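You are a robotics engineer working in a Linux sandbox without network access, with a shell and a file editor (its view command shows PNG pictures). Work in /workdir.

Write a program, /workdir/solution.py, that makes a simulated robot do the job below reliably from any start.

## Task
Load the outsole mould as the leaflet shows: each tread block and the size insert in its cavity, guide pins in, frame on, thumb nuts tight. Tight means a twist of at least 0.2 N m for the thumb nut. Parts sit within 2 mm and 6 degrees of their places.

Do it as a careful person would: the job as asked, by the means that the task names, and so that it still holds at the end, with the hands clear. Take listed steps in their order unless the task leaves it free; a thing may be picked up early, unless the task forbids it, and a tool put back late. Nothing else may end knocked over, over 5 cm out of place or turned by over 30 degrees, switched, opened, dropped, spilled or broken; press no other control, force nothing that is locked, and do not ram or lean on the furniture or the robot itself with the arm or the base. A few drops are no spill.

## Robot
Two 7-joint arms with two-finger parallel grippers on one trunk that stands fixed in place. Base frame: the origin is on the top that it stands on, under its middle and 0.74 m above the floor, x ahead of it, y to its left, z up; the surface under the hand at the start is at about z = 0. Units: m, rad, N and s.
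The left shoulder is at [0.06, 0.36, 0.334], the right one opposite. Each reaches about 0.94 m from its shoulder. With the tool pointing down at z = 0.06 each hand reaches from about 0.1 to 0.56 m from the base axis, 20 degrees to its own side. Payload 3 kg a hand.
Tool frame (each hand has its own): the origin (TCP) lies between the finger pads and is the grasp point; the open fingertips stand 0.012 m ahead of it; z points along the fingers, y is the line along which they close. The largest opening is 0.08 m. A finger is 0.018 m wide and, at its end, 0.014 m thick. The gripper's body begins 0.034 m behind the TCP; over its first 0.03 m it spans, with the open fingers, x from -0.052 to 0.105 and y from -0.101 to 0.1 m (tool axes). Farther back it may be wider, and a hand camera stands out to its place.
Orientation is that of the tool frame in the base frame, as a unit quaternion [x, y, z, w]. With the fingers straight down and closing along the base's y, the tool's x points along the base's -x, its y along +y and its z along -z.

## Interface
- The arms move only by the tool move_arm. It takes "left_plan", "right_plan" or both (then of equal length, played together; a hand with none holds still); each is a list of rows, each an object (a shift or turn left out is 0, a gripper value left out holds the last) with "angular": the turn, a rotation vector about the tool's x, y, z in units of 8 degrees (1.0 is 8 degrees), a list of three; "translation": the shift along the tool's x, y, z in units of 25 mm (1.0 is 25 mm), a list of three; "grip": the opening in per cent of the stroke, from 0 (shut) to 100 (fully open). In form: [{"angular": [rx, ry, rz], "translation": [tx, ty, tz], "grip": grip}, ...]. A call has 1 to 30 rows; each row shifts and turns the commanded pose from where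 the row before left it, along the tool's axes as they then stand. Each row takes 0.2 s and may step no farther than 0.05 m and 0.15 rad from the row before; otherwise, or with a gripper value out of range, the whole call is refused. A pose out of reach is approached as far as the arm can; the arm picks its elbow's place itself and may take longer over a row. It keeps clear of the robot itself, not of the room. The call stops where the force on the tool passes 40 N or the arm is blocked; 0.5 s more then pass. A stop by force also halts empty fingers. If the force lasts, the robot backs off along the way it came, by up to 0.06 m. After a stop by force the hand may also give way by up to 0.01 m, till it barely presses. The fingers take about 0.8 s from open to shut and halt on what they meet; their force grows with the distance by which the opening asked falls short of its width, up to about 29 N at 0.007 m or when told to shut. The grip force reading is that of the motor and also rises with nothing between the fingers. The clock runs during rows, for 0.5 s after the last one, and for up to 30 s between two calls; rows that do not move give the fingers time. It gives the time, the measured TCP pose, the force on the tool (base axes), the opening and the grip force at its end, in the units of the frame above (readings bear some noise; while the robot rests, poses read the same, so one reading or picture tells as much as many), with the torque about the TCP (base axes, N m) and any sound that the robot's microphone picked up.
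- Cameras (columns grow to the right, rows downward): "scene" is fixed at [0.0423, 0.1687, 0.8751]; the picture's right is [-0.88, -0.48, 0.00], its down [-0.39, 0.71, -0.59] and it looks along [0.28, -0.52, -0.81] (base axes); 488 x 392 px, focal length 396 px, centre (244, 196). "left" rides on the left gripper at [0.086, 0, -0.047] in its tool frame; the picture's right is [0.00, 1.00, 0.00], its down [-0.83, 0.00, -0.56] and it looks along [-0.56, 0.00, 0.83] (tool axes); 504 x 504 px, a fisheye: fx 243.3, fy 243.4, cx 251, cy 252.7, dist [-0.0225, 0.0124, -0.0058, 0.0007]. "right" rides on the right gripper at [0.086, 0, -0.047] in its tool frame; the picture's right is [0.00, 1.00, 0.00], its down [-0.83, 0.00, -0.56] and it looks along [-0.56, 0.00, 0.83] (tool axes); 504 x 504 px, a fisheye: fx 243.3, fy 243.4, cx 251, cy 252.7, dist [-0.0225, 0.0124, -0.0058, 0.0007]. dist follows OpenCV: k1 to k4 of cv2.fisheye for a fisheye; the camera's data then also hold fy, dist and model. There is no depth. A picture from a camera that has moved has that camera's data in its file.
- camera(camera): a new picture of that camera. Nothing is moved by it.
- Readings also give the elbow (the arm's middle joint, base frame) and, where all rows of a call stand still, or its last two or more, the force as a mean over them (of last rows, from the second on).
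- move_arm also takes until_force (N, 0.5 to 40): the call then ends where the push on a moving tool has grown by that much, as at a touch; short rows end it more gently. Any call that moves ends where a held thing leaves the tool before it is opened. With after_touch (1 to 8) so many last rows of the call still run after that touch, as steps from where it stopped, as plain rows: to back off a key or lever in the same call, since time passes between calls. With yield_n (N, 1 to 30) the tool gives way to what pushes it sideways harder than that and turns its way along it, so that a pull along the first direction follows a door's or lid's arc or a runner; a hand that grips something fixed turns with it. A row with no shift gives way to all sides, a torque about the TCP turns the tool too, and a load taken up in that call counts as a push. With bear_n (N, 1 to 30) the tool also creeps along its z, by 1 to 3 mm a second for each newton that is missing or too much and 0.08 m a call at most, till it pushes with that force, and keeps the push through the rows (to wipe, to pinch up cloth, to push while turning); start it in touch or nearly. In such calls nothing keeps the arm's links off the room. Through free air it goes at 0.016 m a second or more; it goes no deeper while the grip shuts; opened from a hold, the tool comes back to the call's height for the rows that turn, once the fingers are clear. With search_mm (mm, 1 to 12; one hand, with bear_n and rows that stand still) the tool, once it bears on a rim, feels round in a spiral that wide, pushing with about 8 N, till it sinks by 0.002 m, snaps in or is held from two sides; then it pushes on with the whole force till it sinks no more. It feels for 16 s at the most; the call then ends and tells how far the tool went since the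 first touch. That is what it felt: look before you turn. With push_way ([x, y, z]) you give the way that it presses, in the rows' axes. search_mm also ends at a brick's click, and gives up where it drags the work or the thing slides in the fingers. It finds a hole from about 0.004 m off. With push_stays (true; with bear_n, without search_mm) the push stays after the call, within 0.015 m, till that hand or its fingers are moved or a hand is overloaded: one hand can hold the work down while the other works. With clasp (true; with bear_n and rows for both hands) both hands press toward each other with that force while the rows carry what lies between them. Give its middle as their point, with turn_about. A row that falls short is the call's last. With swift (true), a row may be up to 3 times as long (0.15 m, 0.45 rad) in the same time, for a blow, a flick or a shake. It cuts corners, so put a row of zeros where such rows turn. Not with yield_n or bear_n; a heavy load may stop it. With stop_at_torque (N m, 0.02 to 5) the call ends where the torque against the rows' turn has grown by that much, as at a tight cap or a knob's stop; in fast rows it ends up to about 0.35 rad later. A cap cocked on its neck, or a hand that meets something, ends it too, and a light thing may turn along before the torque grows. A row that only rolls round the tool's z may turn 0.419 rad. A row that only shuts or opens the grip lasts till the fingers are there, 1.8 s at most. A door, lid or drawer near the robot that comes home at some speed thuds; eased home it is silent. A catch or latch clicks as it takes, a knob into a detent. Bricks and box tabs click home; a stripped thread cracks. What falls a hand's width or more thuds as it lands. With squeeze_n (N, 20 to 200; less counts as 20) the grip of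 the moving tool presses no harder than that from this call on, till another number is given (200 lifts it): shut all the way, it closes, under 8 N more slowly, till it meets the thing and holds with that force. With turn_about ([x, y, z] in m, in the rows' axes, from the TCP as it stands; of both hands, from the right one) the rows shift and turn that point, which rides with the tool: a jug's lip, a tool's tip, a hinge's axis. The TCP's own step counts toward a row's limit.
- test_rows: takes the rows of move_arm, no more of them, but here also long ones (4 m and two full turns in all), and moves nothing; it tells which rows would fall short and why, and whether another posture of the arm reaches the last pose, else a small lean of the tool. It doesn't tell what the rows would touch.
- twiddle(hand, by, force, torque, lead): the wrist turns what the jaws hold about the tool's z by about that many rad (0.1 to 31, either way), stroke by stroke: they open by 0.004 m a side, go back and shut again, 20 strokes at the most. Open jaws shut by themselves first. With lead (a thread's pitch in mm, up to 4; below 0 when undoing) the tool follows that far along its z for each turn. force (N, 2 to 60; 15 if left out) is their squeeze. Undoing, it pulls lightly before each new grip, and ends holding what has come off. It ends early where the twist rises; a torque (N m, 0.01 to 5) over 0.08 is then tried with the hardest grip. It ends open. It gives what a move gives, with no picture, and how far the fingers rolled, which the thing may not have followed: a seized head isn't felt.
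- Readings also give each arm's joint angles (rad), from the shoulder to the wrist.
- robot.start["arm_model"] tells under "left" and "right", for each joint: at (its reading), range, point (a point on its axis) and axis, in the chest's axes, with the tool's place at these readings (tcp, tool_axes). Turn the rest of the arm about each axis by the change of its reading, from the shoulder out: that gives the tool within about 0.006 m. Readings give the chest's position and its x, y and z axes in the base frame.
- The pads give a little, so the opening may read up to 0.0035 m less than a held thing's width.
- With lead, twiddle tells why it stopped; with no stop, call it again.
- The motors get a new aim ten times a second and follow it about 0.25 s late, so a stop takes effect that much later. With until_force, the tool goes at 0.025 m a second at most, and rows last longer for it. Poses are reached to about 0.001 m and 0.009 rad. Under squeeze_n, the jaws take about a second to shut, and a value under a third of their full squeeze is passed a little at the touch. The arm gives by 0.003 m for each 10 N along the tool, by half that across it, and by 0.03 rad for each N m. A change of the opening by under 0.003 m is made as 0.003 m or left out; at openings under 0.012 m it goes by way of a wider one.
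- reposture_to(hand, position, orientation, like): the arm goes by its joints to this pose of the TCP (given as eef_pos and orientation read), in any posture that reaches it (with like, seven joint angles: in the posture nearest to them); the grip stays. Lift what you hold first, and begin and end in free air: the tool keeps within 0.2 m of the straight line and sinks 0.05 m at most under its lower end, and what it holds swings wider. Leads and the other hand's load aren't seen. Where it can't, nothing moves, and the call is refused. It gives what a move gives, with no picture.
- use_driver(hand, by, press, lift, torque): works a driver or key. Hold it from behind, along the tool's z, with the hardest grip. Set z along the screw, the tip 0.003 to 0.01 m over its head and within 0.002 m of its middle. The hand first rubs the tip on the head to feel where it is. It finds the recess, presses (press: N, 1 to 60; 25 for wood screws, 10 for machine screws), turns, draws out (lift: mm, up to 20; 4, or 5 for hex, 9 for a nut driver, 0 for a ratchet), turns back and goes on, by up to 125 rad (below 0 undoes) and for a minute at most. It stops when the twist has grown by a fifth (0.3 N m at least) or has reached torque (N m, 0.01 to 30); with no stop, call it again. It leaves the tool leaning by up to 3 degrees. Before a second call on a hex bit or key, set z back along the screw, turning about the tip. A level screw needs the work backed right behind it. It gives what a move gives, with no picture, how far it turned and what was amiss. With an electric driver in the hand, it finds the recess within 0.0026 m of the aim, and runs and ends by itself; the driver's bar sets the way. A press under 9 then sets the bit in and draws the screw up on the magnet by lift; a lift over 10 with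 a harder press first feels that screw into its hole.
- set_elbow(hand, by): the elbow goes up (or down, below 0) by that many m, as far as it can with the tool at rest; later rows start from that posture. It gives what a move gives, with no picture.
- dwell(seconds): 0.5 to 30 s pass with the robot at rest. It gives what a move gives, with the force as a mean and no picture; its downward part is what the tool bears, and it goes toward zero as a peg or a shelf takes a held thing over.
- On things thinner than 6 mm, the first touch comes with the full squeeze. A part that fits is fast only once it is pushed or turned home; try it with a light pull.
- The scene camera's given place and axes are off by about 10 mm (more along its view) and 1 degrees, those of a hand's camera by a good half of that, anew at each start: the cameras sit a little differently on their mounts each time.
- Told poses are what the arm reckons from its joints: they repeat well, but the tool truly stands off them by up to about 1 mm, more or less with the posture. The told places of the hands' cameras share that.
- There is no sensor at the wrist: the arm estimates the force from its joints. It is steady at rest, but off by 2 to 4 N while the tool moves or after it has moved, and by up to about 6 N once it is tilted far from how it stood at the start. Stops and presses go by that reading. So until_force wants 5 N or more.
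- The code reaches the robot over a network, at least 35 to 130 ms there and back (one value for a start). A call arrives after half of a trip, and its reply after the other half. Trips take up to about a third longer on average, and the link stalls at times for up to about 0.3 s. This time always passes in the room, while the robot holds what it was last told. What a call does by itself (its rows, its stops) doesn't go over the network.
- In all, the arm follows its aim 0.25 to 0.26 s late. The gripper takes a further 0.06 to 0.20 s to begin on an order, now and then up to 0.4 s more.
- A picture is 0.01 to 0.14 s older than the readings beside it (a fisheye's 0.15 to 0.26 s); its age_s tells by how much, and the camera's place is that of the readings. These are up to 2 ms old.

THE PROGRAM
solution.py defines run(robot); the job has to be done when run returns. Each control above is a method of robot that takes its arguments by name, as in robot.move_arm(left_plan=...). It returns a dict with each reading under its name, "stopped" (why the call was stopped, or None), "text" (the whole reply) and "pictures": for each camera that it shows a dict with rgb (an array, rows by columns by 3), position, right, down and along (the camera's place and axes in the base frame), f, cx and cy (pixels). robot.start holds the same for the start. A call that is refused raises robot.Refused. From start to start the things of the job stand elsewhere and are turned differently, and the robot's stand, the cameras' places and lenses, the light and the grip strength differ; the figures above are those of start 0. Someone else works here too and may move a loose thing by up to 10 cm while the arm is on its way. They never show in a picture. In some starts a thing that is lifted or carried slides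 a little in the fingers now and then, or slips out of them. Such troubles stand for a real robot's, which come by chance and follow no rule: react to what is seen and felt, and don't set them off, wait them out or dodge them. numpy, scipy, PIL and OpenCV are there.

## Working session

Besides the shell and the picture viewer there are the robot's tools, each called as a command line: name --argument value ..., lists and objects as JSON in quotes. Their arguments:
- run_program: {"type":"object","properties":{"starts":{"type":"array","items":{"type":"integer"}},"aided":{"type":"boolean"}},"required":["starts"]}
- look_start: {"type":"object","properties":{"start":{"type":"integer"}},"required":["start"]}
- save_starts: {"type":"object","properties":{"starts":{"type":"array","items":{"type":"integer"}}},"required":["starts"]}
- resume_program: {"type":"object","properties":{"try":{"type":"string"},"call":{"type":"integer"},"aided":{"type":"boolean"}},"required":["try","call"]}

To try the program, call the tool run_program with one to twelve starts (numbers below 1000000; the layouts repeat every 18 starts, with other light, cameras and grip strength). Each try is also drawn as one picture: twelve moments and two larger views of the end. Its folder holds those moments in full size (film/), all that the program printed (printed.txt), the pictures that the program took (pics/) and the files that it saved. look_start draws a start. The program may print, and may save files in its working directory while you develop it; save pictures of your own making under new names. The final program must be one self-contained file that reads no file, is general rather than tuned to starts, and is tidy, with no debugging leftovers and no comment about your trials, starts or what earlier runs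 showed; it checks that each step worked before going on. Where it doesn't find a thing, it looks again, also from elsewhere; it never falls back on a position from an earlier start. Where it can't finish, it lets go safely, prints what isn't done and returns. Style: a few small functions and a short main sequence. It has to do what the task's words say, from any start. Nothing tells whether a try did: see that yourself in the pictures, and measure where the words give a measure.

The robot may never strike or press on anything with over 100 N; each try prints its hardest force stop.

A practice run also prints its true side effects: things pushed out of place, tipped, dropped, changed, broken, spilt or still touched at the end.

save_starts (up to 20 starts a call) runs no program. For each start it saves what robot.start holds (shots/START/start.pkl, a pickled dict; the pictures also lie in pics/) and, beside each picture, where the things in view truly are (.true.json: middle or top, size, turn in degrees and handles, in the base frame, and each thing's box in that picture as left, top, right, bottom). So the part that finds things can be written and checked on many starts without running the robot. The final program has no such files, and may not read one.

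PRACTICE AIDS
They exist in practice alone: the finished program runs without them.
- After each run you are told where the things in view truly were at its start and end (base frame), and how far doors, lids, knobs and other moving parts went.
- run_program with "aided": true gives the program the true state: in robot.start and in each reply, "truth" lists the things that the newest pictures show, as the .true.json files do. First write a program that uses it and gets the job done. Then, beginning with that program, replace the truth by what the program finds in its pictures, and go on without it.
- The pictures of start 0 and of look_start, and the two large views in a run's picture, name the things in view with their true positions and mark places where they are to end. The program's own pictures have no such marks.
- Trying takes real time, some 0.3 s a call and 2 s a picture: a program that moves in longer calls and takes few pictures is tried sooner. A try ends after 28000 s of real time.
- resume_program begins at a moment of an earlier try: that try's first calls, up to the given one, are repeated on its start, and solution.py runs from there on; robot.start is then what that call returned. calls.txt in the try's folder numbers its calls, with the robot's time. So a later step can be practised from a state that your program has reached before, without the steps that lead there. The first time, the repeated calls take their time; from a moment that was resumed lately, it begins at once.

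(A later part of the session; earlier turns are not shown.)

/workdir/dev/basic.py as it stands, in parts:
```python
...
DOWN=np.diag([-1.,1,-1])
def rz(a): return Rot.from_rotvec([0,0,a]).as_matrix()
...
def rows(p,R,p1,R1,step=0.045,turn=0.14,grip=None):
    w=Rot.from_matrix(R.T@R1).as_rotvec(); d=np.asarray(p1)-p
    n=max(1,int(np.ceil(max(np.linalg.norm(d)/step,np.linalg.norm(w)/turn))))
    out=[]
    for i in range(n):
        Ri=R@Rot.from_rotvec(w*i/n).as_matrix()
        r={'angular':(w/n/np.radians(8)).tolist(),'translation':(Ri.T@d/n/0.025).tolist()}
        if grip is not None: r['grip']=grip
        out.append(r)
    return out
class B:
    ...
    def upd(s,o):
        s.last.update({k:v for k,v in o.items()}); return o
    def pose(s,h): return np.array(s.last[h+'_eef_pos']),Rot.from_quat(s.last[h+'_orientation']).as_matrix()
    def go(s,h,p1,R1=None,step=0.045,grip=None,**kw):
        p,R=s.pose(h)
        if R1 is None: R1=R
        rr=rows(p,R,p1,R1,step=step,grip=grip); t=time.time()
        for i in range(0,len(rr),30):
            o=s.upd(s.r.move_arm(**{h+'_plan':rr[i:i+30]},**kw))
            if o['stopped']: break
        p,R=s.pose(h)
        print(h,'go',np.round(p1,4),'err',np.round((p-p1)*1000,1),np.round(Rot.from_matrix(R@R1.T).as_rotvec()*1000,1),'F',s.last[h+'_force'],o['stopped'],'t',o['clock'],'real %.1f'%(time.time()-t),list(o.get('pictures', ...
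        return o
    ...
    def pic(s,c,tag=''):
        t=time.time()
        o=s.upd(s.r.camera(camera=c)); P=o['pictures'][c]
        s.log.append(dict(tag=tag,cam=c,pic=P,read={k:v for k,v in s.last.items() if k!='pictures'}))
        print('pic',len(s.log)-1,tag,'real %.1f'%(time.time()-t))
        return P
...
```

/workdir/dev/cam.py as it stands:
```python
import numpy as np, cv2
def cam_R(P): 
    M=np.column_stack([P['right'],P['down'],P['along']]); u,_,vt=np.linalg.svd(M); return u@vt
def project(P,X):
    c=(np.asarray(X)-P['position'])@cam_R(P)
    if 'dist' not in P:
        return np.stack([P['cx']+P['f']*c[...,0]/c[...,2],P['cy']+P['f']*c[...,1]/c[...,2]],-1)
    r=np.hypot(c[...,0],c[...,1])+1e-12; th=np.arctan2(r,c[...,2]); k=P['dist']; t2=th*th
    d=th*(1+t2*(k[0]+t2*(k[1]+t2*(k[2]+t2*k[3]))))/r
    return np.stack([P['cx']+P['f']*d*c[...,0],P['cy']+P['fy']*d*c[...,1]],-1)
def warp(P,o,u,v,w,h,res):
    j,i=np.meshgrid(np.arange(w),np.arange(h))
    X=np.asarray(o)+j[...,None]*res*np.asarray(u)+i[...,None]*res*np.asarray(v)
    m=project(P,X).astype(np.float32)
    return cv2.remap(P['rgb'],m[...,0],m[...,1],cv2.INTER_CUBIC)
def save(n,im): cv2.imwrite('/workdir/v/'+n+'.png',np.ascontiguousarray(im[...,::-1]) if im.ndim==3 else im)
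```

run_program --starts '[3]'

```text
start 3: the program ran to its end; ended at 87 s after 67 calls; force stops 0; side effects: none; picture: runs/004_start3/film.png
truly, at the start (base frame, m): orange tread block middle [0.223, -0.336, 0.01], turned 74.0 degrees; black tread block middle [0.382, -0.385, 0.01], turned -30.0 degrees; grey tread block middle [0.038, -0.126, 0.01], turned 64.0 degrees; grey tread block middle [0.583, -0.388, 0.01], turned -84.0 degrees; black tread block middle [0.129, -0.128, 0.01], turned -106.0 degrees; black tread block middle [0.383, 0.187, 0.01], turned -22.0 degrees; orange tread block middle [0.531, 0.289, 0.01], turned -13.0 degrees; grey tread block middle [0.134, -0.239, 0.01], turned 31.0 degrees; black tread block middle [0.118, 0.063, 0.01], turned -108.0 degrees; black tread block middle [0.294, 0.158, 0.01], turned 159.0 degrees; orange tread block middle [0.622, -0.305, 0.01], turned -176.0 degrees; brass size insert middle [0.211, 0.184, 0.008], turned 13.0 degrees; blue mould frame middle [0.413, -0.048, 0.016], turned -91.0 degrees; guide pin middle [0.468, 0.242, 0.027], turned 90.0 degrees; guide pin middle [0.468, -0.342, 0.027], turned 90.0 degrees; thumb nut middle [0.157, 0.205, 0.009], turned 169.0 degrees
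truly, at the end (base frame, m): orange tread block middle [0.223, -0.336, 0.01], turned 74.0 degrees; black tread block middle [0.382, -0.385, 0.01], turned -30.0 degrees; grey tread block middle [0.038, -0.126, 0.01], turned 64.0 degrees; grey tread block middle [0.583, -0.388, 0.01], turned -84.0 degrees; black tread block middle [0.129, -0.128, 0.01], turned -106.0 degrees; black tread block middle [0.383, 0.187, 0.01], turned -22.0 degrees; orange tread block middle [0.531, 0.289, 0.01], turned -13.0 degrees; grey tread block middle [0.134, -0.239, 0.01], turned 31.0 degrees; black tread block middle [0.118, 0.063, 0.01], turned -108.0 degrees; black tread block middle [0.294, 0.158, 0.01], turned 159.0 degrees; orange tread block middle [0.622, -0.305, 0.01], turned -176.0 degrees; brass size insert middle [0.211, 0.184, 0.008], turned 13.0 degrees; blue mould frame middle [0.413, -0.048, 0.016], turned -91.0 degrees; guide pin middle [0.468, 0.242, 0.027], turned 90.0 degrees; guide pin middle [0.468, -0.342, 0.027], turned 90.0 degrees; thumb nut middle [0.157, 0.205, 0.009], turned 169.0 degrees
8  0.7] F [0.0, 1.2, -1.6] None t 39.4 real 1.6 []
pic 13 part real 1.2
right go [0.2791 0.1705 0.0768] err [-1.   0.1 -0.8] [ 3.4 -1.5 -0.3] F [-1.1, 1.1, -0.8] None t 41.9 real 1.5 []
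pic 14 part real 1.6
right go [0.1995 0.195  0.0768] err [1.  0.4 0.2] [-2.5 -0.3 -5.8] F [-0.5, 1.3, -0.2] None t 46.2 real 4.2 []
pic 15 part real 1.2
right go [0.1867 0.2133 0.0768] err [  9.9 -12.6   0.4] [  -2.4    1.3 -866.6] F [-1.0, 0.6, 0.4] None t 47.9 real 1.2 []
pic 16 part real 1.5
right go [0.1651 0.2075 0.0768] err [31.5 -6.9  0.4] [-3.3000e+00 -8.0000e-01 -2.0923e+03] F [-1.0, 0.6, 0.4] None t 48.9 real 0.9 []
pic 17 part real 1.1
right go [0.33 0.1  0.15] err [-0.9  0.2 -0.4] [ 4. -4.  2.] F [-0.1, 1.6, -0.7] None t 50.6 real 1.4 []
right go [ 0.4162 -0.0468  0.1417] err [ 0.7 -0.1  0.7] [2.6 5.7 1.4] F [0.0, 1.0, 0.2] None t 52.4 real 1.3 []
pic 18 frame real 1.2
right go [ 0.4151 -0.05    0.1417] err [-0.3  0.2 -0.1] [-1.8 -2.3  2.2] F [-0.3, 1.1, -0.6] None t 54.4 real 1.3 []
pic 19 frame real 1.5
right go [ 0.4162 -0.0532  0.1417] err [-0.2  0.6  0.3] [-3.2  1.  -3.7] F [0.2, 1.9, -0.9] None t 56.1 real 1.3 []
pic 20 frame real 1.2
right go [ 0.33 -0.1   0.18] err [-0.1 -0.8 -0.9] [  0. -12.   2.] F [1.0, 1.9, -0.1] None t 58.0 real 1.4 []
right go [ 0.4738 -0.3469  0.0992] err [-0.7 -0.3 -0.9] [ 2.2 12.   0.2] F [-0.8, 1.3, -0.6] None t 60.1 real 1.7 []
pic 21 pin real 2.0
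right go [ 0.4755 -0.3407  0.0992] err [ 0.   0.6 -0.4] [-6.  -0.5  3.7] F [0.3, 0.6, -1.7] None t 62.2 real 1.5 []
pic 22 pin real 1.2
right go [ 0.33 -0.1   0.2 ] err [ 0.5 -0.2  0.8] [-4. -6. -4.] F [-0.7, 0.6, -1.3] None t 64.3 real 1.5 []
right go [ 0.081  -0.0883  0.2203] err [76.3 -3.  -5.2] [ -46.6   34.3 -641.7] F [-0.9, 1.0, -0.7] None t 67.3 real 2.1 []
pic 23 pole real 1.7
right go [ 0.1304 -0.0177  0.2203] err [-0.2 -0.1 -0.4] [-0.7 -1.7  7.8] F [-0.2, 0.8, 0.8] None t 70.2 real 2.1 []
pic 24 pole real 1.8
right go [ 0.35 -0.1   0.2 ] err [-0.5 -1.  -0.8] [ 0.  4. -6.] F [-0.1, 0.9, -0.9] None t 75.4 real 3.7 []
left go [0.35 0.2  0.2 ] err [-0.4 -0.6  0.3] [6. 2. 4.] F [-0.6, -1.7, 1.6] None t 77.0 real 1.8 []
right go [ 0.35 -0.02  0.18] err [-0.4  0.6 -0.3] [ 1.7 -1.9  5.3] F [-0.6, 1.6, -1.0] None t 80.2 real 2.7 []
pic 25 hand real 1.1
left go [0.35 0.2  0.2 ] err [ 0.8 -0.4 -0.3] [-0.   2.8 -2.8] F [0.7, -0.5, 2.5] None t 83.3 real 2.6 []
pic 26 hand real 1.5
right go [ 0.35 -0.2   0.25] err [-0.6 -0.7  0.2] [ 0.  0. -2.] F [0.1, 1.5, -0.9] None t 86.9 real 2.6 []
```

```bash
cd /workdir; cut -c1-170 runs/004_start3/printed.txt | sed -n 1,42p; tail -n +14 runs/004_start3/calls.txt | cut -c1-200 | sed -n 30,42p; python3 -c "
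import sys; sys.path.insert(0,'dev')
from cam import *; import pickle
L=pickle.load(open('runs/004_start3/log.pkl','rb'))
save('a',np.vstack([np.hstack([L[i]['pic']['rgb'][::-1,::-1] for i in r]) for r in ((11,12,15),(22,23,24),(25,26,19))]))
for i in (16,17,23): print(L[i]['read']['right_joint angles'])
"
```

```text
left go [0.35 0.4  0.3 ] err [-0.4  0.4 -0.5] [-4. -4.  2.] F [-0.2, -1.0, -0.1] None t 2.2 real 1.3 []
right go [ 0.33 -0.2   0.3 ] err [-0.3 -0.6 -0.6] [-2. -4. -2.] F [-0.7, 0.2, -0.2] None t 3.8 real 1.3 []
right go [ 0.2476 -0.0372  0.1324] err [-0.3  0.2  1.6] [ 3.   5.2 -1.8] F [-0.3, 0.9, -0.6] None t 6.0 real 1.6 []
pic 0 mould real 2.1
right go [ 0.2761 -0.05    0.1313] err [ 0.3  0.4 -0.5] [-2.9  0.6  6.6] F [-1.0, 1.6, 0.5] None t 8.3 real 1.2 []
pic 1 mould real 1.0
right go [ 0.2626 -0.05    0.0992] err [-1.   0.   0.6] [ 2. -6. -8.] F [-0.6, 0.3, -0.5] None t 9.6 real 0.7 []
pic 2 mould real 1.0
right go [ 0.2831 -0.0219  0.1061] err [ 0.7 -0.3 -0.3] [-0.9  4.3  3.1] F [0.2, 0.4, 0.0] None t 11.7 real 1.2 []
pic 3 mould real 1.3
right go [ 0.255  -0.0648  0.1324] err [-0.3  0.3  0. ] [-0.  -2.8  5.7] F [0.5, 0.0, -1.1] None t 13.8 real 1.1 []
pic 4 mould real 1.4
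right go [ 0.2401 -0.0351  0.1313] err [ 0.1 -0.  -0.4] [-0.4  0.8 -2.9] F [-0.1, 0.9, -1.2] None t 16.0 real 1.1 []
pic 5 mould real 1.4
right go [ 0.2586 -0.05    0.1158] err [-0.3  0.3 -0.2] [-2.  0.  4.] F [-0.6, 0.1, -0.3] None t 18.1 real 1.5 []
pic 6 mould real 1.8
right go [ 0.2194 -0.05    0.166 ] err [ 0.9 -0.1  0.4] [ 6.4 -2.2 -8.6] F [-1.1, 1.2, -1.3] None t 19.6 real 0.8 []
pic 7 mould real 0.9
right go [ 0.255  -0.0088  0.0861] err [-1.  -0.3 -0.7] [-10.3   6.1  -4.6] F [0.2, 2.0, 0.1] None t 22.8 real 1.9 []
pic 8 mould real 1.2
right go [ 0.255  -0.0778  0.0711] err [1.3 0.2 0.5] [10.3  0.1  5.8] F [0.2, 1.9, 0.5] None t 23.9 real 0.7 []
pic 9 mould real 1.1
right go [0.2972 0.02   0.0711] err [-0.2  0.4 -0.1] [-12.6  -1.6  -0.8] F [-0.2, 0.6, 0.2] None t 26.9 real 1.9 []
pic 10 mould real 1.2
right go [0.255 0.09  0.08 ] err [-0.3 -0.2  0.1] [6. 2. 2.] F [0.2, 1.1, 0.6] None t 28.8 real 1.2 []
right grip 0 0.0 16.3 None
pic 11 shut real 1.3
right go [0.255 0.09  0.055] err [ 0.1 -1.  -0.1] [ 2. -4.  2.] F [-0.1, 2.0, -0.1] None t 31.3 real 0.5 []
right go [0.255 0.09  0.03 ] err [-0.7  0.7  2.5] [-6.  0.  2.] F [-0.7, 2.3, 0.9] stopped in row 1 (right hand): the force on the tool changed by as much as was asked; t
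clock: 33.2
left_eef_pos: [0.3497, 0.4004, 0.2996]
left_orientation: [-0.001, 1.0, 0.0, 0.0]
left_force: [0.7, -0.4, 0.7]
left_ft_torque: [-0.33, -0.02, 0.03]
left_finger_gap: 0.08
left_grasp_force: 0.1
left_joint angles: [-0.035, -0.822, -0.103, 2.866, -0.084, 1.096, -0.065]
left_elbow: [-0.1158, 0.3619, 0.6089]
right_eef_pos: [0.2543, 0.0907, 0.0325]
right_orientation: [-0.001, 1.0, -0.003, 0.0]
right go [0.255 0.09  0.08 ] err [ 0.4 -0.6 -0.3] [ 8.  2. -6.] F [-0.9, 1.5, -1.2] None t 34.2 real 0.7 []
right grip 100 0.0796 0.0 None
43 48.9 s camera
44 50.6 s move_arm
45 52.4 s move_arm
46 52.5 s camera
47 54.4 s move_arm
48 54.5 s camera
49 56.1 s move_arm
50 56.2 s camera
51 58.0 s move_arm
52 60.1 s move_arm
53 60.2 s camera
54 62.2 s move_arm
55 62.4 s camera
[-1.539, -0.553, 2.841, 2.012, 0.452, 0.75, 0.625]
[-1.539, -0.553, 2.84, 2.012, 0.454, 0.75, 0.627]
[-1.197, 1.117, 2.131, 3.032, -0.986, 1.035, 0.403]
```

View /workdir/v/a.png

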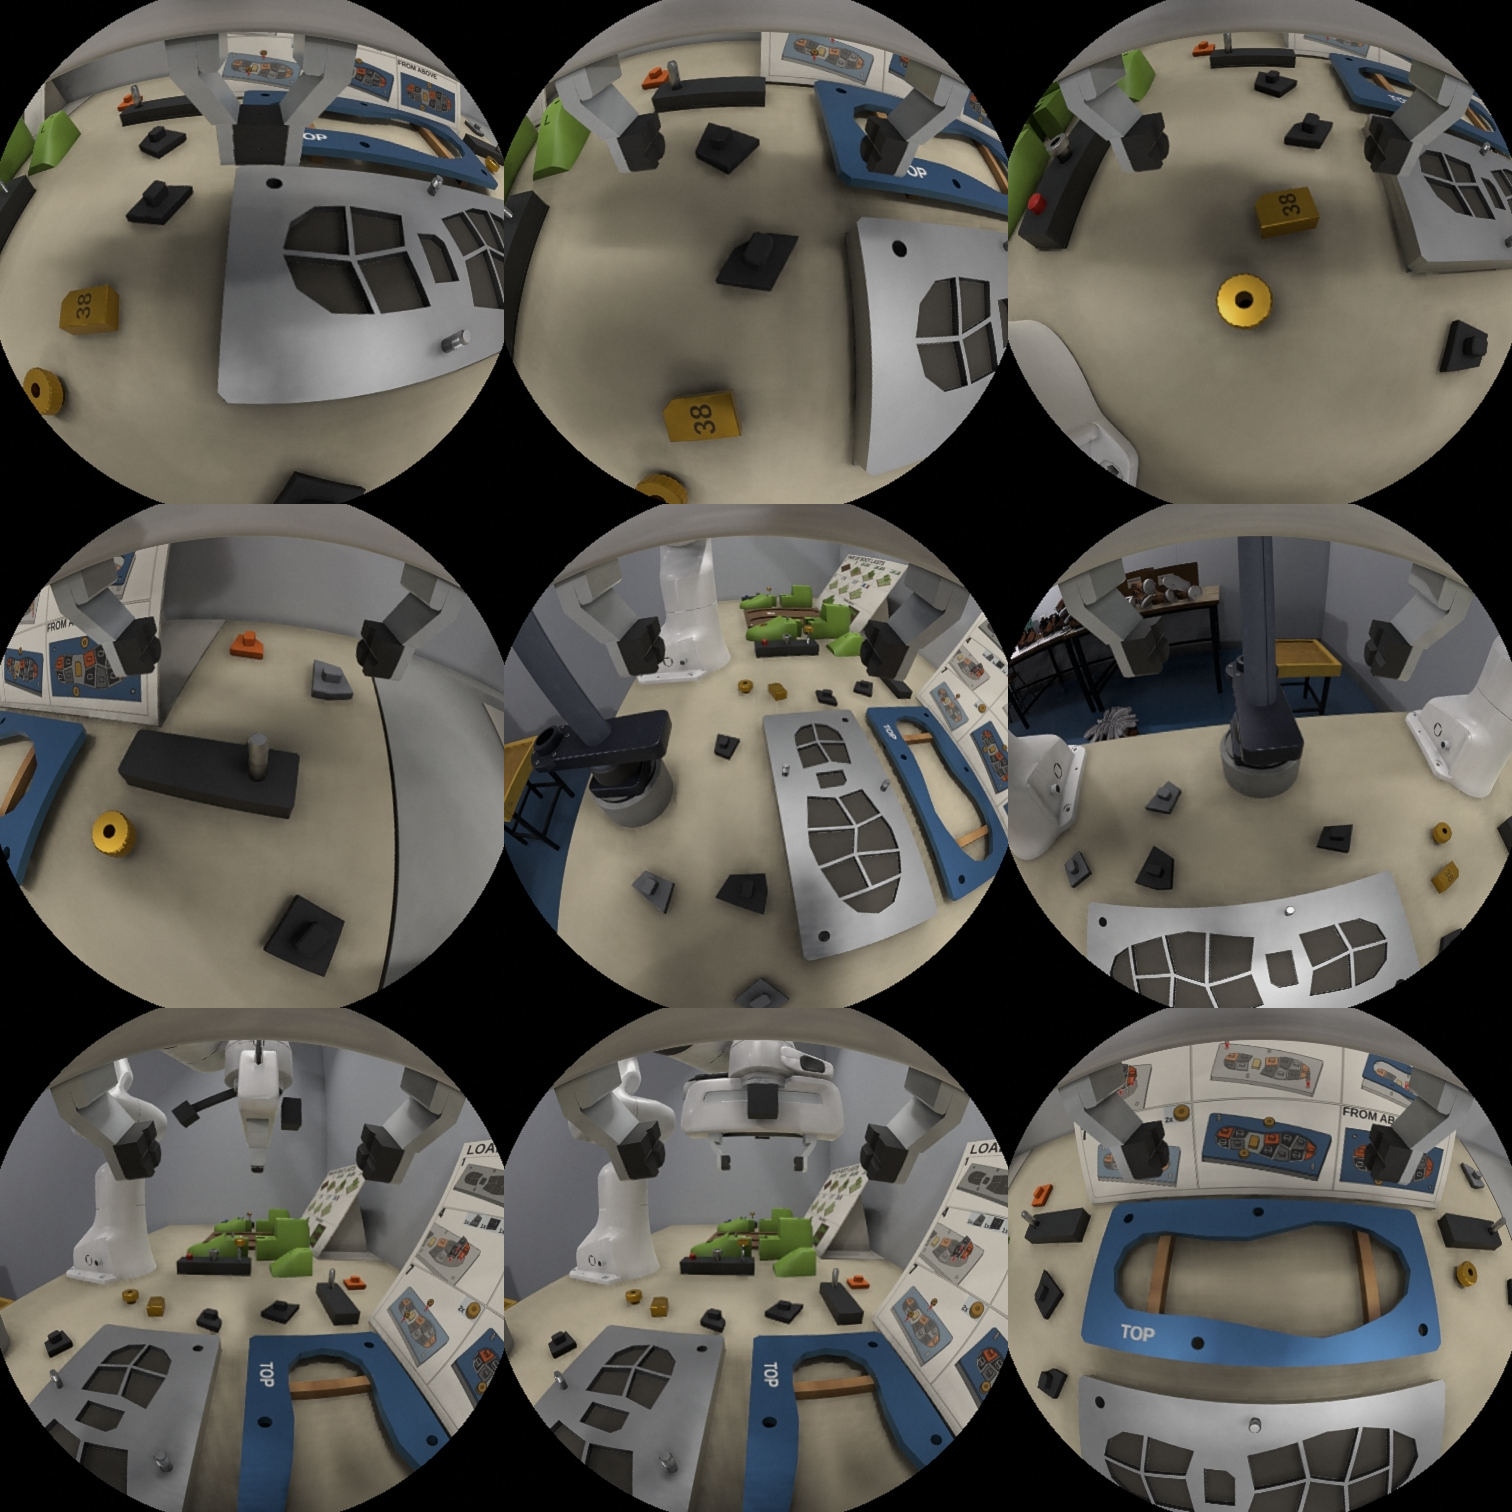

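```bash
cd /workdir; cat > dev/fitm.py <<'E'
import sys; sys.path.insert(0,'/workdir/dev')
from cam import *; import pickle
from scipy.spatial.transform import Rotation as Rot
from scipy.optimize import least_squares
from scipy.ndimage import map_coordinates
PX={'H1':[(187,421),(208,343),(275,294),(357,288),(331,438)],'H2':[(373,289),(528,311),(497,412),(348,438)],
'H3':[(187,437),(331,454),(360,579),(273,571),(207,517)],'H4':[(348,454),(497,430),(516,579),(376,579)],
'INS':[(558,373),(628,373),(654,399),(654,524),(557,523)],'M1':[(696,311),(848,264),(876,406),(718,448)],
'M2':[(863,261),(933,237),(1048,239),(1009,448),(892,407)],'M3':[(717,465),(877,423),(846,636),(683,599)],
'M4':[(892,423),(1007,466),(1029,630),(932,648),(861,638)],'T1':[(1063,241),(1166,270),(1177,425),(1025,449)],
'T2':[(1024,466),(1178,441),(1187,575),(1045,627)],'T3':[(1183,280),(1283,345),(1305,430),(1272,518),(1203,568)]}
POLY={k:(np.array(v[::-1])-[755.5,437.5])*[0.00025,-0.00025] for k,v in PX.items()}
def moved(P,d):
    Q=dict(P); R=cam_R(P); R2=R@Rot.from_rotvec(d[3:6]).as_matrix()
    Q['position']=P['position']+R@d[:3]; Q['right'],Q['down'],Q['along']=R2.T; return Q
def place(q,uv,z):
    c,s=np.cos(q[2]),np.sin(q[2]); return np.column_stack([q[0]+c*uv[:,0]-s*uv[:,1],q[1]+s*uv[:,0]+c*uv[:,1],np.zeros(len(uv))+z])
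def grey(P): return P['rgb'].astype(float).mean(2)
def detect(g,p,n,r):
    s=np.arange(-r-1,r+1.01,0.25); pts=p[:,None]+s[None,:,None]*n[:,None]
    v=map_coordinates(g,[pts[...,1],pts[...,0]],order=3,mode='nearest')
    d=v[:,4:]-v[:,:-4]; s=s[2:-2]; k=np.clip(d.argmax(1),1,len(s)-2); i=np.arange(len(p))
    a,b,c=d[i,k-1],d[i,k],d[i,k+1]; off=s[k]+0.25*np.clip(0.5*(a-c)/(a-2*b+c-1e-9),-1,1)
    return off,b
if __name__=='__main__':
    L=[l['pic'] for l in pickle.load(open('runs/004_start3/log.pkl','rb'))[:11]]+[l['pic'] for l in pickle.load(open('runs/003_start3/log.pkl','rb'))[8:14]]
    G=[grey(P) for P in L]
    V=np.vstack(list(POLY.values())); idx=[]; o=0
    for k,p in POLY.items():
        for i in range(len(p)):
            l=np.linalg.norm(p[i]-p[(i+1)%len(p)])
            for t in np.linspace(0.0015/l,1-0.0015/l,int(l/0.002)): idx.append((o+i,o+(i+1)%len(p),t))
        o+=len(p)
    idx=np.array(idx); A,Bb,T=idx[:,0].astype(int),idx[:,1].astype(int),idx[:,2:]
    H=np.array([[-0.1444,0.0576],[0.1444,-0.0576]]); ang=np.linspace(0,2*np.pi,24,endpoint=False); circ=np.column_stack([np.cos(ang),np.sin(ang)])
    def pts(V,H,r):
        uv=V[A]*(1-T)+V[Bb]*T; e=V[Bb]-V[A]; n=np.column_stack([e[:,1],-e[:,0]]); n/=np.linalg.norm(n,axis=1)[:,None]
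        return np.vstack([uv,H[0]+r*circ,H[1]+r*circ]),np.vstack([n,circ,circ])
    q0=np.array([0.35-437.5*0.00025,0.13-755.5*0.00025,-np.pi/2])
    # coarse: per picture shift by correlation of the dark mask
    N=len(L); x=np.concatenate([np.zeros(6),q0,[0.02,0,0.0055],V.ravel(),H.ravel(),np.zeros(6*N)]); nv=V.size
    def unpack(x): return x[:6],x[6:9],x[9],x[10],x[11],x[12:12+nv].reshape(-1,2),x[12+nv:16+nv].reshape(2,2),x[16+nv:].reshape(N,6)
    tpl=np.zeros((140,320),np.float32)
    for p in POLY.values(): cv2.fillPoly(tpl,[np.round((p*[1000,-1000]+[160,70])*16).astype(np.int32)],1,shift=4)
    obs=[]
    for P in L:
        im=warp(P,[q0[0]+0.095,q0[1]+0.185,0.02],[0,-1,0],[-1,0,0],370,190,0.001).mean(2).astype(np.float32)
        m=cv2.matchTemplate(-im,tpl,cv2.TM_CCOEFF_NORMED); i,j=np.unravel_index(m.argmax(),m.shape)
        c=np.array([q0[0]-(i-25)*0.001,q0[1]-(j-25)*0.001,q0[2]]); print(np.round((c-q0)*1000),round(m.max(),2),end='; ')
        uv=V[np.linalg.norm(place(c,V,0.02)-P['position'],axis=1)<0.22]
        obs.append((uv,project(P,place(c,uv,0.02))))
    f=lambda y:np.concatenate([(project(moved(P,y[:6]),place(y[6:9],uv,0.02))-o).ravel() for P,(uv,o) in zip(L,obs)]+[y[3:6]*2000])
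    x[:9]=least_squares(f,x[:9],loss='soft_l1').x; print('\n',x[:9])
    for it,r in enumerate((6,4,3,2,2,2)):
        d,q,z,bias,hr,V,H,E=unpack(x); uv,n=pts(V,H,hr); obs=[]
        for P,g,e in zip(L,G,E):
            Q=moved(moved(P,d),e); p=project(Q,place(q,uv,z)); t=project(Q,place(q,uv+1e-4*n[:,::-1]*[-1,1],z))-p
            m=np.column_stack([t[:,1],-t[:,0]]); m/=np.linalg.norm(m,axis=1)[:,None]
            m*=np.sign(((project(Q,place(q,uv+1e-4*n,z))-p)*m).sum(1))[:,None]
            off,st=detect(g,p,m,r); ok=(st>15)&(abs(off)<r)&(np.linalg.norm(p-252,axis=1)<235)&(p[:,1]<320)
            obs.append((ok,m[ok],(p+off[:,None]*m)[ok]))
        def res(x,split=False):
            d,q,z,bias,hr,V,H,E=unpack(x); X=place(q,pts(V,H,hr)[0],z)
            out=[((project(moved(moved(P,d),e),X[ok])-o)*m).sum(1)+bias for P,e,(ok,m,o) in zip(L,E,obs)]
            if split: return out
            return np.concatenate(out+[(E/[0.0005,0.0005,0.0005,0.002,0.002,0.002]).ravel()*0.3,H.sum(0)*1e5,[(H[0,1]/H[0,0]+0.4)*0+ (V[np.array([18,19,20,21,22])][0,0]-V[22,0])*0],(V.ravel()-np.vstack(list(POLY.values())).ravel())*20])
        for _ in range(3):
            r0=res(x); J=np.column_stack([(res(x+1e-6*e)-r0)/1e-6 for e in np.eye(len(x))]); w=1/np.sqrt(1+(r0/max(0.3,r/6))**2)**(2 if it>1 else 1)
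            w[sum(len(o[1]) for o in obs):]=1
            x=x-np.linalg.lstsq(J*w[:,None],r0*w,rcond=None)[0]
        print(it,np.round([np.median(abs(a))*1.48 for a in res(x,True)],2))
    d,q,z,bias,hr,V,H,E=unpack(x); np.set_printoptions(precision=2,suppress=True,linewidth=160)
    print('mount',d*1000,'q',q*1000,'z',z*1000,'bias',bias,'hole r',hr*1000,H*1000); print(E*1000)
    o=0; out={}
    for k,p in POLY.items(): out[k]=V[o:o+len(p)]; o+=len(p); print(k,(out[k]*1000).round(2).tolist(),np.ptp(out[k],axis=0)*1000)
    pickle.dump(dict(d=d,q=q,z=z,poly=out,H=H,E=E),open('dev/mould0.pkl','wb'))
E
time python3 dev/fitm.py
```

```text
[-1.  5.  0.] 0.78; [0. 2. 0.] 0.73; [-1.  2.  0.] 0.79; [3. 0. 0.] 0.73; [7. 0. 0.] 0.67; [8. 5. 0.] 0.62; [8. 8. 0.] 0.77; [7. 8. 0.] 0.65; [7. 2. 0.] 0.63; [7. 7. 0.] 0.65; [-1. -6.  0.] 0.73; [-2. -4.  0.] 0.82; [0. 0. 0.] 0.82; [1. 8. 0.] 0.79; [-2. -6.  0.] 0.55; [0. 2. 0.] 0.78; [1. 9. 0.] 0.54; 
 [ 2.59348738e-03  2.80837331e-03  1.95215276e-03 -1.39265429e-03
  5.61622116e-03 -1.40457692e-02  2.43949820e-01 -5.42300393e-02
 -1.55519105e+00]
0 [0.17 0.21 0.17 0.15 0.22 0.16 0.2  0.23 0.2  1.65 0.22 0.19 0.19 1.01
 0.23 0.15 1.38]
1 [0.15 0.19 0.16 0.13 0.2  0.13 0.18 0.21 0.17 2.09 0.18 0.18 0.17 0.63
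 0.16 0.14 0.98]
2 [0.15 0.19 0.15 0.12 0.18 0.13 0.17 0.21 0.16 1.56 0.18 0.18 0.17 0.17
 0.15 0.14 0.66]
3 [0.15 0.19 0.15 0.13 0.18 0.12 0.17 0.21 0.16 0.52 0.18 0.18 0.17 0.17
 0.15 0.14 0.51]
4 [0.15 0.19 0.15 0.12 0.18 0.12 0.17 0.2  0.16 0.65 0.18 0.17 0.17 0.17
 0.15 0.13 0.16]
5 [0.15 0.19 0.15 0.12 0.18 0.13 0.17 0.2  0.16 0.7  0.18 0.18 0.17 0.18
 0.15 0.13 0.16]
mount [  1.62   3.47  11.59   0.41   7.72 -10.37] q [  245.84   -52.72 -1555.93] z 20.19024830539619 bias -0.13135293187186312 hole r 5.240418732000654 [[-132.01   52.89]
 [ 132.01  -52.89]]
[[ 0.05 -0.34 -0.03 -4.99 -0.93  1.33]
 [ 0.05 -0.09 -0.32  0.37  1.6  -3.33]
 [-0.1   0.18 -0.23 -0.84 -2.22  0.07]
 [-0.1  -0.03 -0.14 -0.02  0.88 -1.01]
 [-0.34  0.54 -0.27 -2.47  1.68  0.25]
 [ 0.14 -0.36 -0.25  0.28 -1.51  3.4 ]
 [ 0.66 -0.61  0.47 -2.57 -6.2   0.85]
 [-0.18 -0.28  0.06  1.23  2.52 -0.45]
 [ 0.61 -0.11 -0.23  3.86 -1.89  0.1 ]
 [ 0.12  1.52 -0.7  -2.95  0.31  0.02]
 [ 0.16 -0.4   0.38  0.33 -1.64  1.07]
 [-0.23  0.67  0.13  7.82 -7.45 -5.52]
 [ 0.17 -0.67  0.69 -1.31  6.59 -2.09]
 [-0.23 -0.22 -0.11  1.3   0.3   1.08]
 [ 0.32  0.49  0.31  0.27  0.49  0.65]
 [-0.33  0.02  0.06  0.87  4.92  1.8 ]
 [-0.76 -0.32  0.18 -1.17  2.55  1.78]]
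H1 [[-96.03, -1.3], [-89.89, 34.42], [-109.7, 32.9], [-125.21, 20.69], [-130.75, 3.02]] [40.85 35.72]
H2 [[-92.89, -1.04], [-57.7, 4.8], [-50.04, 29.12], [-86.84, 34.31]] [42.85 35.35]
H3 [[-125.74, -18.61], [-110.64, -31.25], [-89.22, -33.42], [-96.03, -4.32], [-130.76, -0.11]] [41.55 33.31]
H4 [[-86.11, -33.56], [-52.91, -33.24], [-57.81, 1.66], [-92.86, -4.2]] [39.94 35.21]
INS [[-44.3, -20.13], [-21.41, -20.62], [-21.02, 8.03], [-27.07, 14.31], [-43.61, 14.56]] [23.28 35.18]
M1 [[-7.2, -3.45], [29.98, 6.12], [23.22, 39.21], [-12.2, 28.72]] [42.18 42.67]
M2 [[33.13, 6.07], [59.48, -3.47], [68.75, 44.86], [43.81, 45.33], [26.22, 40.06]] [42.53 48.8 ]
M3 [[-15.22, -38.14], [22.55, -46.17], [29.9, 2.86], [-7.22, -6.63]] [45.12 49.04]
M4 [[25.56, -46.68], [41.91, -48.75], [64.23, -44.47], [59.29, -6.77], [33.02, 2.88]] [38.67 51.64]
T1 [[62.56, -3.73], [97.39, 2.12], [95.1, 37.72], [71.8, 44.48]] [34.83 48.2 ]
T2 [[67.23, -43.64], [99.65, -32.21], [97.65, -1.02], [62.37, -6.81]] [37.27 42.62]
T3 [[102.6, -30.39], [118.29, -18.54], [126.3, 1.44], [120.93, 20.47], [98.25, 35.93]] [28.05 66.32]
real	0m12.283s
user	0m14.711s
sys	0m0.547s
```

```bash
cd /workdir; cat > solution.py <<'E'
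import sys,os
sys.path.insert(0,'/workdir/dev')
from basic import *
def run(robot):
    b=B(robot); h='right'; y0=-0.35
    np.set_printoptions(precision=3,suppress=True,linewidth=200)
    b.go('left',[0.40,0.2,0.30],DOWN)
    b.go(h,[0.38,-0.45,0.15],DOWN)
    def st(o): print('   ',o['clock'],o[h+'_eef_pos'],o[h+'_orientation'],o[h+'_force'])
    for i in range(3): st(b.upd(robot.move_arm(right_plan=[{}])))
    for i in range(5): st(b.upd(robot.move_arm(right_plan=[{'translation':[0.008,0,0]},{}])))
    for i in range(4): st(b.upd(robot.move_arm(right_plan=[{'translation':[-0.016,0,0]},{}])))
    for i in range(4): st(b.upd(robot.move_arm(right_plan=[{'angular':[0,0,0.025]},{}])))
    def test(pts):
        p,R=b.pose(h); rr=[]
        for p1,R1 in pts:
            rr+=rows(p,R,p1,R1,step=9,turn=9); p,R=np.array(p1),R1
        t=time.time(); o=robot.test_rows(right_plan=rr); print('real %.1f'%(time.time()-t),{k:v for k,v in o.items() if k not in('truth',)})
    for yaw in (0,90,170):
        R=rz(np.radians(yaw))@DOWN
        test([([0.22,y0+0.02,0.12],R),([0.22,y0+0.02,0.03],R)])
    test([([0.196,y0-0.133,0.12],DOWN),([0.196,y0-0.133,0.04],DOWN)])
    for yaw in (0,180):
      for p in ([0.22,y0+0.02,0.08],[0.196,y0-0.133,0.08]):
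        try:
            t=time.time()
            o=b.upd(robot.reposture_to(hand=h,position=p,orientation=Rot.from_matrix(rz(np.radians(yaw))@DOWN).as_quat().tolist()))
            print(yaw,p,o['clock'],o[h+'_eef_pos'],o[h+'_joint angles'],o[h+'_elbow'],o['stopped'],'real %.1f'%(time.time()-t),o['text'].split('\n')[0],[k for k in o if not k.startswith(('left_','right_'))])
        except robot.Refused as e: print('refused',yaw,p,e)
    b.pic('scene'); b.save()
E
```

```text
(no output)
```

run_program --starts '[0]'

```text
start 0: the program ran to its end; ended at 28 s after 27 calls; force stops 0; side effects: none; picture: runs/005_start0/film.png
truly, at the start (base frame, m): orange tread block middle [0.38, -0.573, 0.01], turned 76.0 degrees; grey tread block middle [0.197, -0.658, 0.01], turned 34.0 degrees; grey tread block middle [0.343, -0.686, 0.01], turned 33.0 degrees; black tread block middle [0.241, -0.119, 0.01], turned 176.0 degrees; black tread block middle [0.143, -0.068, 0.01], turned -166.0 degrees; orange tread block middle [0.529, -0.017, 0.01], turned -140.0 degrees; black tread block middle [0.115, -0.148, 0.01], turned -99.0 degrees; black tread block middle [0.374, -0.107, 0.01], turned -118.0 degrees; orange tread block middle [0.571, -0.644, 0.01], turned 82.0 degrees; brass size insert middle [0.312, -0.09, 0.008], turned -124.0 degrees; blue mould frame middle [0.418, -0.35, 0.016], turned -90.0 degrees; guide pin middle [0.468, -0.058, 0.027], turned 90.0 degrees; guide pin middle [0.468, -0.642, 0.027], turned 90.0 degrees; thumb nut middle [0.181, -0.147, 0.009], turned -23.0 degrees; thumb nut middle [0.293, -0.675, 0.013], turned 90.0 degrees; leaflet middle [0.599, -0.377, 0.133], turned -91.0 degrees
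truly, at the end (base frame, m): orange tread block middle [0.38, -0.573, 0.01], turned 76.0 degrees; black tread block middle [0.081, -0.514, 0.01], turned 163.0 degrees; grey tread block middle [0.197, -0.658, 0.01], turned 34.0 degrees; black tread block middle [0.241, -0.119, 0.01], turned 176.0 degrees; black tread block middle [0.143, -0.068, 0.01], turned -166.0 degrees; orange tread block middle [0.529, -0.017, 0.01], turned -140.0 degrees; grey tread block middle [0.063, -0.651, 0.01], turned 11.0 degrees; black tread block middle [0.115, -0.148, 0.01], turned -99.0 degrees; black tread block middle [0.374, -0.107, 0.01], turned -118.0 degrees; orange tread block middle [0.571, -0.644, 0.01], turned 82.0 degrees; brass size insert middle [0.312, -0.09, 0.008], turned -124.0 degrees; blue mould frame middle [0.418, -0.35, 0.016], turned -90.0 degrees; guide pin middle [0.468, -0.058, 0.027], turned 90.0 degrees; thumb nut middle [0.181, -0.147, 0.009], turned -23.0 degrees; thumb nut middle [0.293, -0.675, 0.013], turned 90.0 degrees; left heel part middle [0.417, 0.186, 0.049], turned -177.0 degrees
04, -0.4504, 0.1495] [0.004, 1.0, 0.0, -0.001] [1.7, 1.5, 2.6]
    16.9 [0.3804, -0.4504, 0.1495] [0.004, 1.0, 0.0, -0.001] [1.6, 1.4, 2.6]
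    17.8 [0.3804, -0.4504, 0.1495] [0.004, 1.0, 0.0, -0.001] [1.6, 1.5, 2.6]
    18.8 [0.3805, -0.4504, 0.1495] [0.008, 1.0, 0.0, -0.001] [1.7, 1.1, 2.7]
real 0.3 {'stopped': None, 'text': "right hand would fall short: row 1, 2 (row 1: the arm would meet the robot's body; short by 0.126 m and 0.017 rad; no clear posture reaches the last pose from here)", 'right hand would fall short': "row 1, 2 (row 1: the arm would meet the robot's body; short by 0.126 m and 0.017 rad; no clear posture reaches the last pose from here)", 'pictures': {}}
real 0.5 {'stopped': None, 'text': "right hand would fall short: row 1, 2 (row 1: the arm would meet the robot's body; short by 0.126 m and 0.995 rad; no clear posture reaches the last pose from here)", 'right hand would fall short': "row 1, 2 (row 1: the arm would meet the robot's body; short by 0.126 m and 0.995 rad; no clear posture reaches the last pose from here)", 'pictures': {}}
real 0.6 {'stopped': None, 'text': "right hand would fall short: row 1, 2 (row 1: the arm would meet the robot's body; short by 0.125 m and 1.85 rad; another posture of the arm reaches the last pose)", 'right hand would fall short': "row 1, 2 (row 1: the arm would meet the robot's body; short by 0.125 m and 1.85 rad; another posture of the arm reaches the last pose)", 'pictures': {}}
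real 0.3 {'stopped': None, 'text': 'right hand would fall short: row 1, 2 (row 1: joint 4 at its end (1 is at the shoulder); short by 0.105 m and 0.0 rad; another posture of the arm reaches the last pose)', 'right hand would fall short': 'row 1, 2 (row 1: joint 4 at its end (1 is at the shoulder); short by 0.105 m and 0.0 rad; another posture of the arm reaches the last pose)', 'pictures': {}}
refused 0 [0.22, -0.32999999999999996, 0.08] it found no way there; nothing moved
0 [0.196, -0.483, 0.08] 23.4 [0.1952, -0.4828, 0.0802] [-1.868, 0.159, 1.396, 2.922, 2.452, -0.248, -2.941] [0.119, -0.4449, 0.644] None real 3.1 clock: 23.4 ['stopped', 'text', 'clock', 'chest position', 'chest axes', 'pictures']
refused 180 [0.22, -0.32999999999999996, 0.08] it found no way there; nothing moved
180 [0.196, -0.483, 0.08] 28.4 [0.1961, -0.4835, 0.0803] [-1.82, 0.147, 1.332, 2.908, 2.508, -0.244, 0.127] [0.122, -0.4431, 0.644] None real 4.0 clock: 28.4 ['stopped', 'text', 'clock', 'chest position', 'chest axes', 'pictures']
pic 0  real 0.9
```

```bash
cd /workdir; cat runs/005*/printed.txt | cut -c1-700
```

```text
left go [0.4 0.2 0.3] err [-0.2 -0.1  0.1] [-4. -2.  2.] F [-0.1, 1.3, 1.2] None t 2.3 real 1.6 []
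right go [ 0.38 -0.45  0.15] err [-0.9 -0.3 -0.5] [0. 2. 2.] F [1.9, 1.4, 2.8] None t 3.9 real 1.3 []
    4.7 [0.3794, -0.4503, 0.1499] [-0.001, 1.0, 0.0, -0.001] [2.0, 1.4, 2.9]
    5.4 [0.3794, -0.4503, 0.1499] [-0.001, 1.0, 0.0, -0.001] [1.9, 1.3, 2.9]
    6.2 [0.3794, -0.4503, 0.1499] [-0.001, 1.0, 0.0, -0.001] [2.0, 1.4, 3.0]
    7.2 [0.3794, -0.4503, 0.1499] [-0.001, 1.0, 0.0, -0.001] [1.9, 1.3, 3.0]
    8.1 [0.3794, -0.4503, 0.1499] [-0.001, 1.0, 0.0, -0.001] [1.9, 1.4, 2.9]
    9.1 [0.3794, -0.4503, 0.1499] [-0.001, 1.0, 0.0, -0.001] [1.9, 1.4, 3.0]
    10.1 [0.3794, -0.4503, 0.1499] [-0.001, 1.0, 0.0, -0.001] [2.0, 1.3, 3.0]
    11.0 [0.3794, -0.4503, 0.1499] [-0.001, 1.0, 0.0, -0.001] [1.9, 1.3, 3.0]
    12.0 [0.3794, -0.4503, 0.1499] [-0.001, 1.0, 0.0, -0.001] [1.9, 1.3, 3.0]
    13.0 [0.3794, -0.4503, 0.1499] [-0.001, 1.0, 0.0, -0.001] [1.9, 1.3, 3.0]
    13.9 [0.3794, -0.4503, 0.1499] [-0.001, 1.0, 0.0, -0.001] [1.9, 1.3, 3.0]
    14.9 [0.3804, -0.4503, 0.1495] [-0.001, 1.0, 0.0, -0.001] [2.0, 2.0, 2.8]
    15.9 [0.3804, -0.4504, 0.1495] [0.004, 1.0, 0.0, -0.001] [1.7, 1.5, 2.6]
    16.9 [0.3804, -0.4504, 0.1495] [0.004, 1.0, 0.0, -0.001] [1.6, 1.4, 2.6]
    17.8 [0.3804, -0.4504, 0.1495] [0.004, 1.0, 0.0, -0.001] [1.6, 1.5, 2.6]
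    18.8 [0.3805, -0.4504, 0.1495] [0.008, 1.0, 0.0, -0.001] [1.7, 1.1, 2.7]
real 0.3 {'stopped': None, 'text': "right hand would fall short: row 1, 2 (row 1: the arm would meet the robot's body; short by 0.126 m and 0.017 rad; no clear posture reaches the last pose from here)", 'right hand would fall short': "row 1, 2 (row 1: the arm would meet the robot's body; short by 0.126 m and 0.017 rad; no clear posture reaches the last pose from here)", 'pictures': {}}
real 0.5 {'stopped': None, 'text': "right hand would fall short: row 1, 2 (row 1: the arm would meet the robot's body; short by 0.126 m and 0.995 rad; no clear posture reaches the last pose from here)", 'right hand would fall short': "row 1, 2 (row 1: the arm would meet the robot's body; short by 0.126 m and 0.995 rad; no clear posture reaches the last pose from here)", 'pictures': {}}
real 0.6 {'stopped': None, 'text': "right hand would fall short: row 1, 2 (row 1: the arm would meet the robot's body; short by 0.125 m and 1.85 rad; another posture of the arm reaches the last pose)", 'right hand would fall short': "row 1, 2 (row 1: the arm would meet the robot's body; short by 0.125 m and 1.85 rad; another posture of the arm reaches the last pose)", 'pictures': {}}
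real 0.3 {'stopped': None, 'text': 'right hand would fall short: row 1, 2 (row 1: joint 4 at its end (1 is at the shoulder); short by 0.105 m and 0.0 rad; another posture of the arm reaches the last pose)', 'right hand would fall short': 'row 1, 2 (row 1: joint 4 at its end (1 is at the shoulder); short by 0.105 m and 0.0 rad; another posture of the arm reaches the last pose)', 'pictures': {}}
refused 0 [0.22, -0.32999999999999996, 0.08] it found no way there; nothing moved
0 [0.196, -0.483, 0.08] 23.4 [0.1952, -0.4828, 0.0802] [-1.868, 0.159, 1.396, 2.922, 2.452, -0.248, -2.941] [0.119, -0.4449, 0.644] None real 3.1 clock: 23.4 ['stopped', 'text', 'clock', 'chest position', 'chest axes', 'pictures']
refused 180 [0.22, -0.32999999999999996, 0.08] it found no way there; nothing moved
180 [0.196, -0.483, 0.08] 28.4 [0.1961, -0.4835, 0.0803] [-1.82, 0.147, 1.332, 2.908, 2.508, -0.244, 0.127] [0.122, -0.4431, 0.644] None real 4.0 clock: 28.4 ['stopped', 'text', 'clock', 'chest position', 'chest axes', 'pictures']
pic 0  real 0.9
```

```bash
cd /workdir; cat >> dev/cam.py <<'E'
def gridwarp(P,o,u,v,ur,vr,res,step=0.02,gain=1.0):
    """plane picture; u to the right, v up; labels in mm"""
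    w=int((ur[1]-ur[0])/res); h=int((vr[1]-vr[0])/res); u=np.array(u,float); v=np.array(v,float)
    im=warp(P,np.array(o)+u*ur[0]+v*vr[1],u,-v,w,h,res)
    im=np.clip(255*(im/255.)**(1/gain),0,255).astype(np.uint8).copy(); ov=im.copy()
    for a in np.arange(np.ceil(ur[0]/step),ur[1]/step)*step:
        j=int(round((a-ur[0])/res)); cv2.line(ov,(j,0),(j,h),(255,0,255) if abs(a)<1e-9 else (0,255,255),1); cv2.putText(im,'%d'%round(a*1000),(j+2,12),0,0.4,(255,0,0),1); cv2.putText(ov,'%d'%round(a*1000),(j+2,12),0,0.4,(255,0,0),1)
    for a in np.arange(np.ceil(vr[0]/step),vr[1]/step)*step:
        i=int(round((vr[1]-a)/res)); cv2.line(ov,(0,i),(w,i),(255,0,255) if abs(a)<1e-9 else (0,255,255),1); cv2.putText(im,'%d'%round(a*1000),(2,i-2),0,0.4,(255,0,0),1); cv2.putText(ov,'%d'%round(a*1000),(2,i-2),0,0.4,(255,0,0),1)
    return cv2.addWeighted(im,0.7,ov,0.3,0)
def tile(rows):
    rows=[np.hstack([np.pad(i,((0,max(k.shape[0] for k in r)-i.shape[0]),(0,4),(0,0))) for i in r]) for r in rows]
    w=max(r.shape[1] for r in rows); return np.vstack([np.pad(r,((0,4),(0,w-r.shape[1]),(0,0))) for r in rows])
E
python3 -c "
import sys; sys.path.insert(0,'dev')
from fitm import *
L=pickle.load(open('runs/004_start3/log.pkl','rb')); d=pickle.load(open('dev/mould0.pkl','rb'))['d']
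C=lambda i:moved(L[i]['pic'],d)
a=gridwarp(C(25),L[25]['read']['left_eef_pos'],[1,0,0],[0,0,1],(-0.13,0.09),(-0.03,0.17),0.0005)
b=gridwarp(C(26),L[26]['read']['left_eef_pos'],[1,0,0],[0,0,1],(-0.13,0.13),(-0.03,0.17),0.0005)
c=gridwarp(C(23),[0,0,0],[1,0,0],[0,0,1],(-0.16,0.1),(-0.02,0.22),0.0006,gain=1.6)
e=gridwarp(C(24),[0.0,0,0],[0,1,0],[0,0,1],(-0.08,0.08),(-0.02,0.22),0.0006,gain=1.6)
# fingers in the tool frame
def tool(i):
    r=L[i]['read']; return np.array(r['right_eef_pos']),Rot.from_quat(r['right_orientation']).as_matrix()
p,R=tool(12)
f=gridwarp(C(12),p,-R[:,1],-R[:,2],(-0.07,-0.02),(-0.025,0.025),0.000125,step=0.005,gain=2)
g=gridwarp(C(12),p+R[:,1]*0.04,R[:,0],-R[:,2],(-0.02,0.02),(-0.025,0.025),0.000125,step=0.005,gain=2)
save('a',tile([[a,b,f],[c,e,g]]))
"
```

```text
(no output)
```

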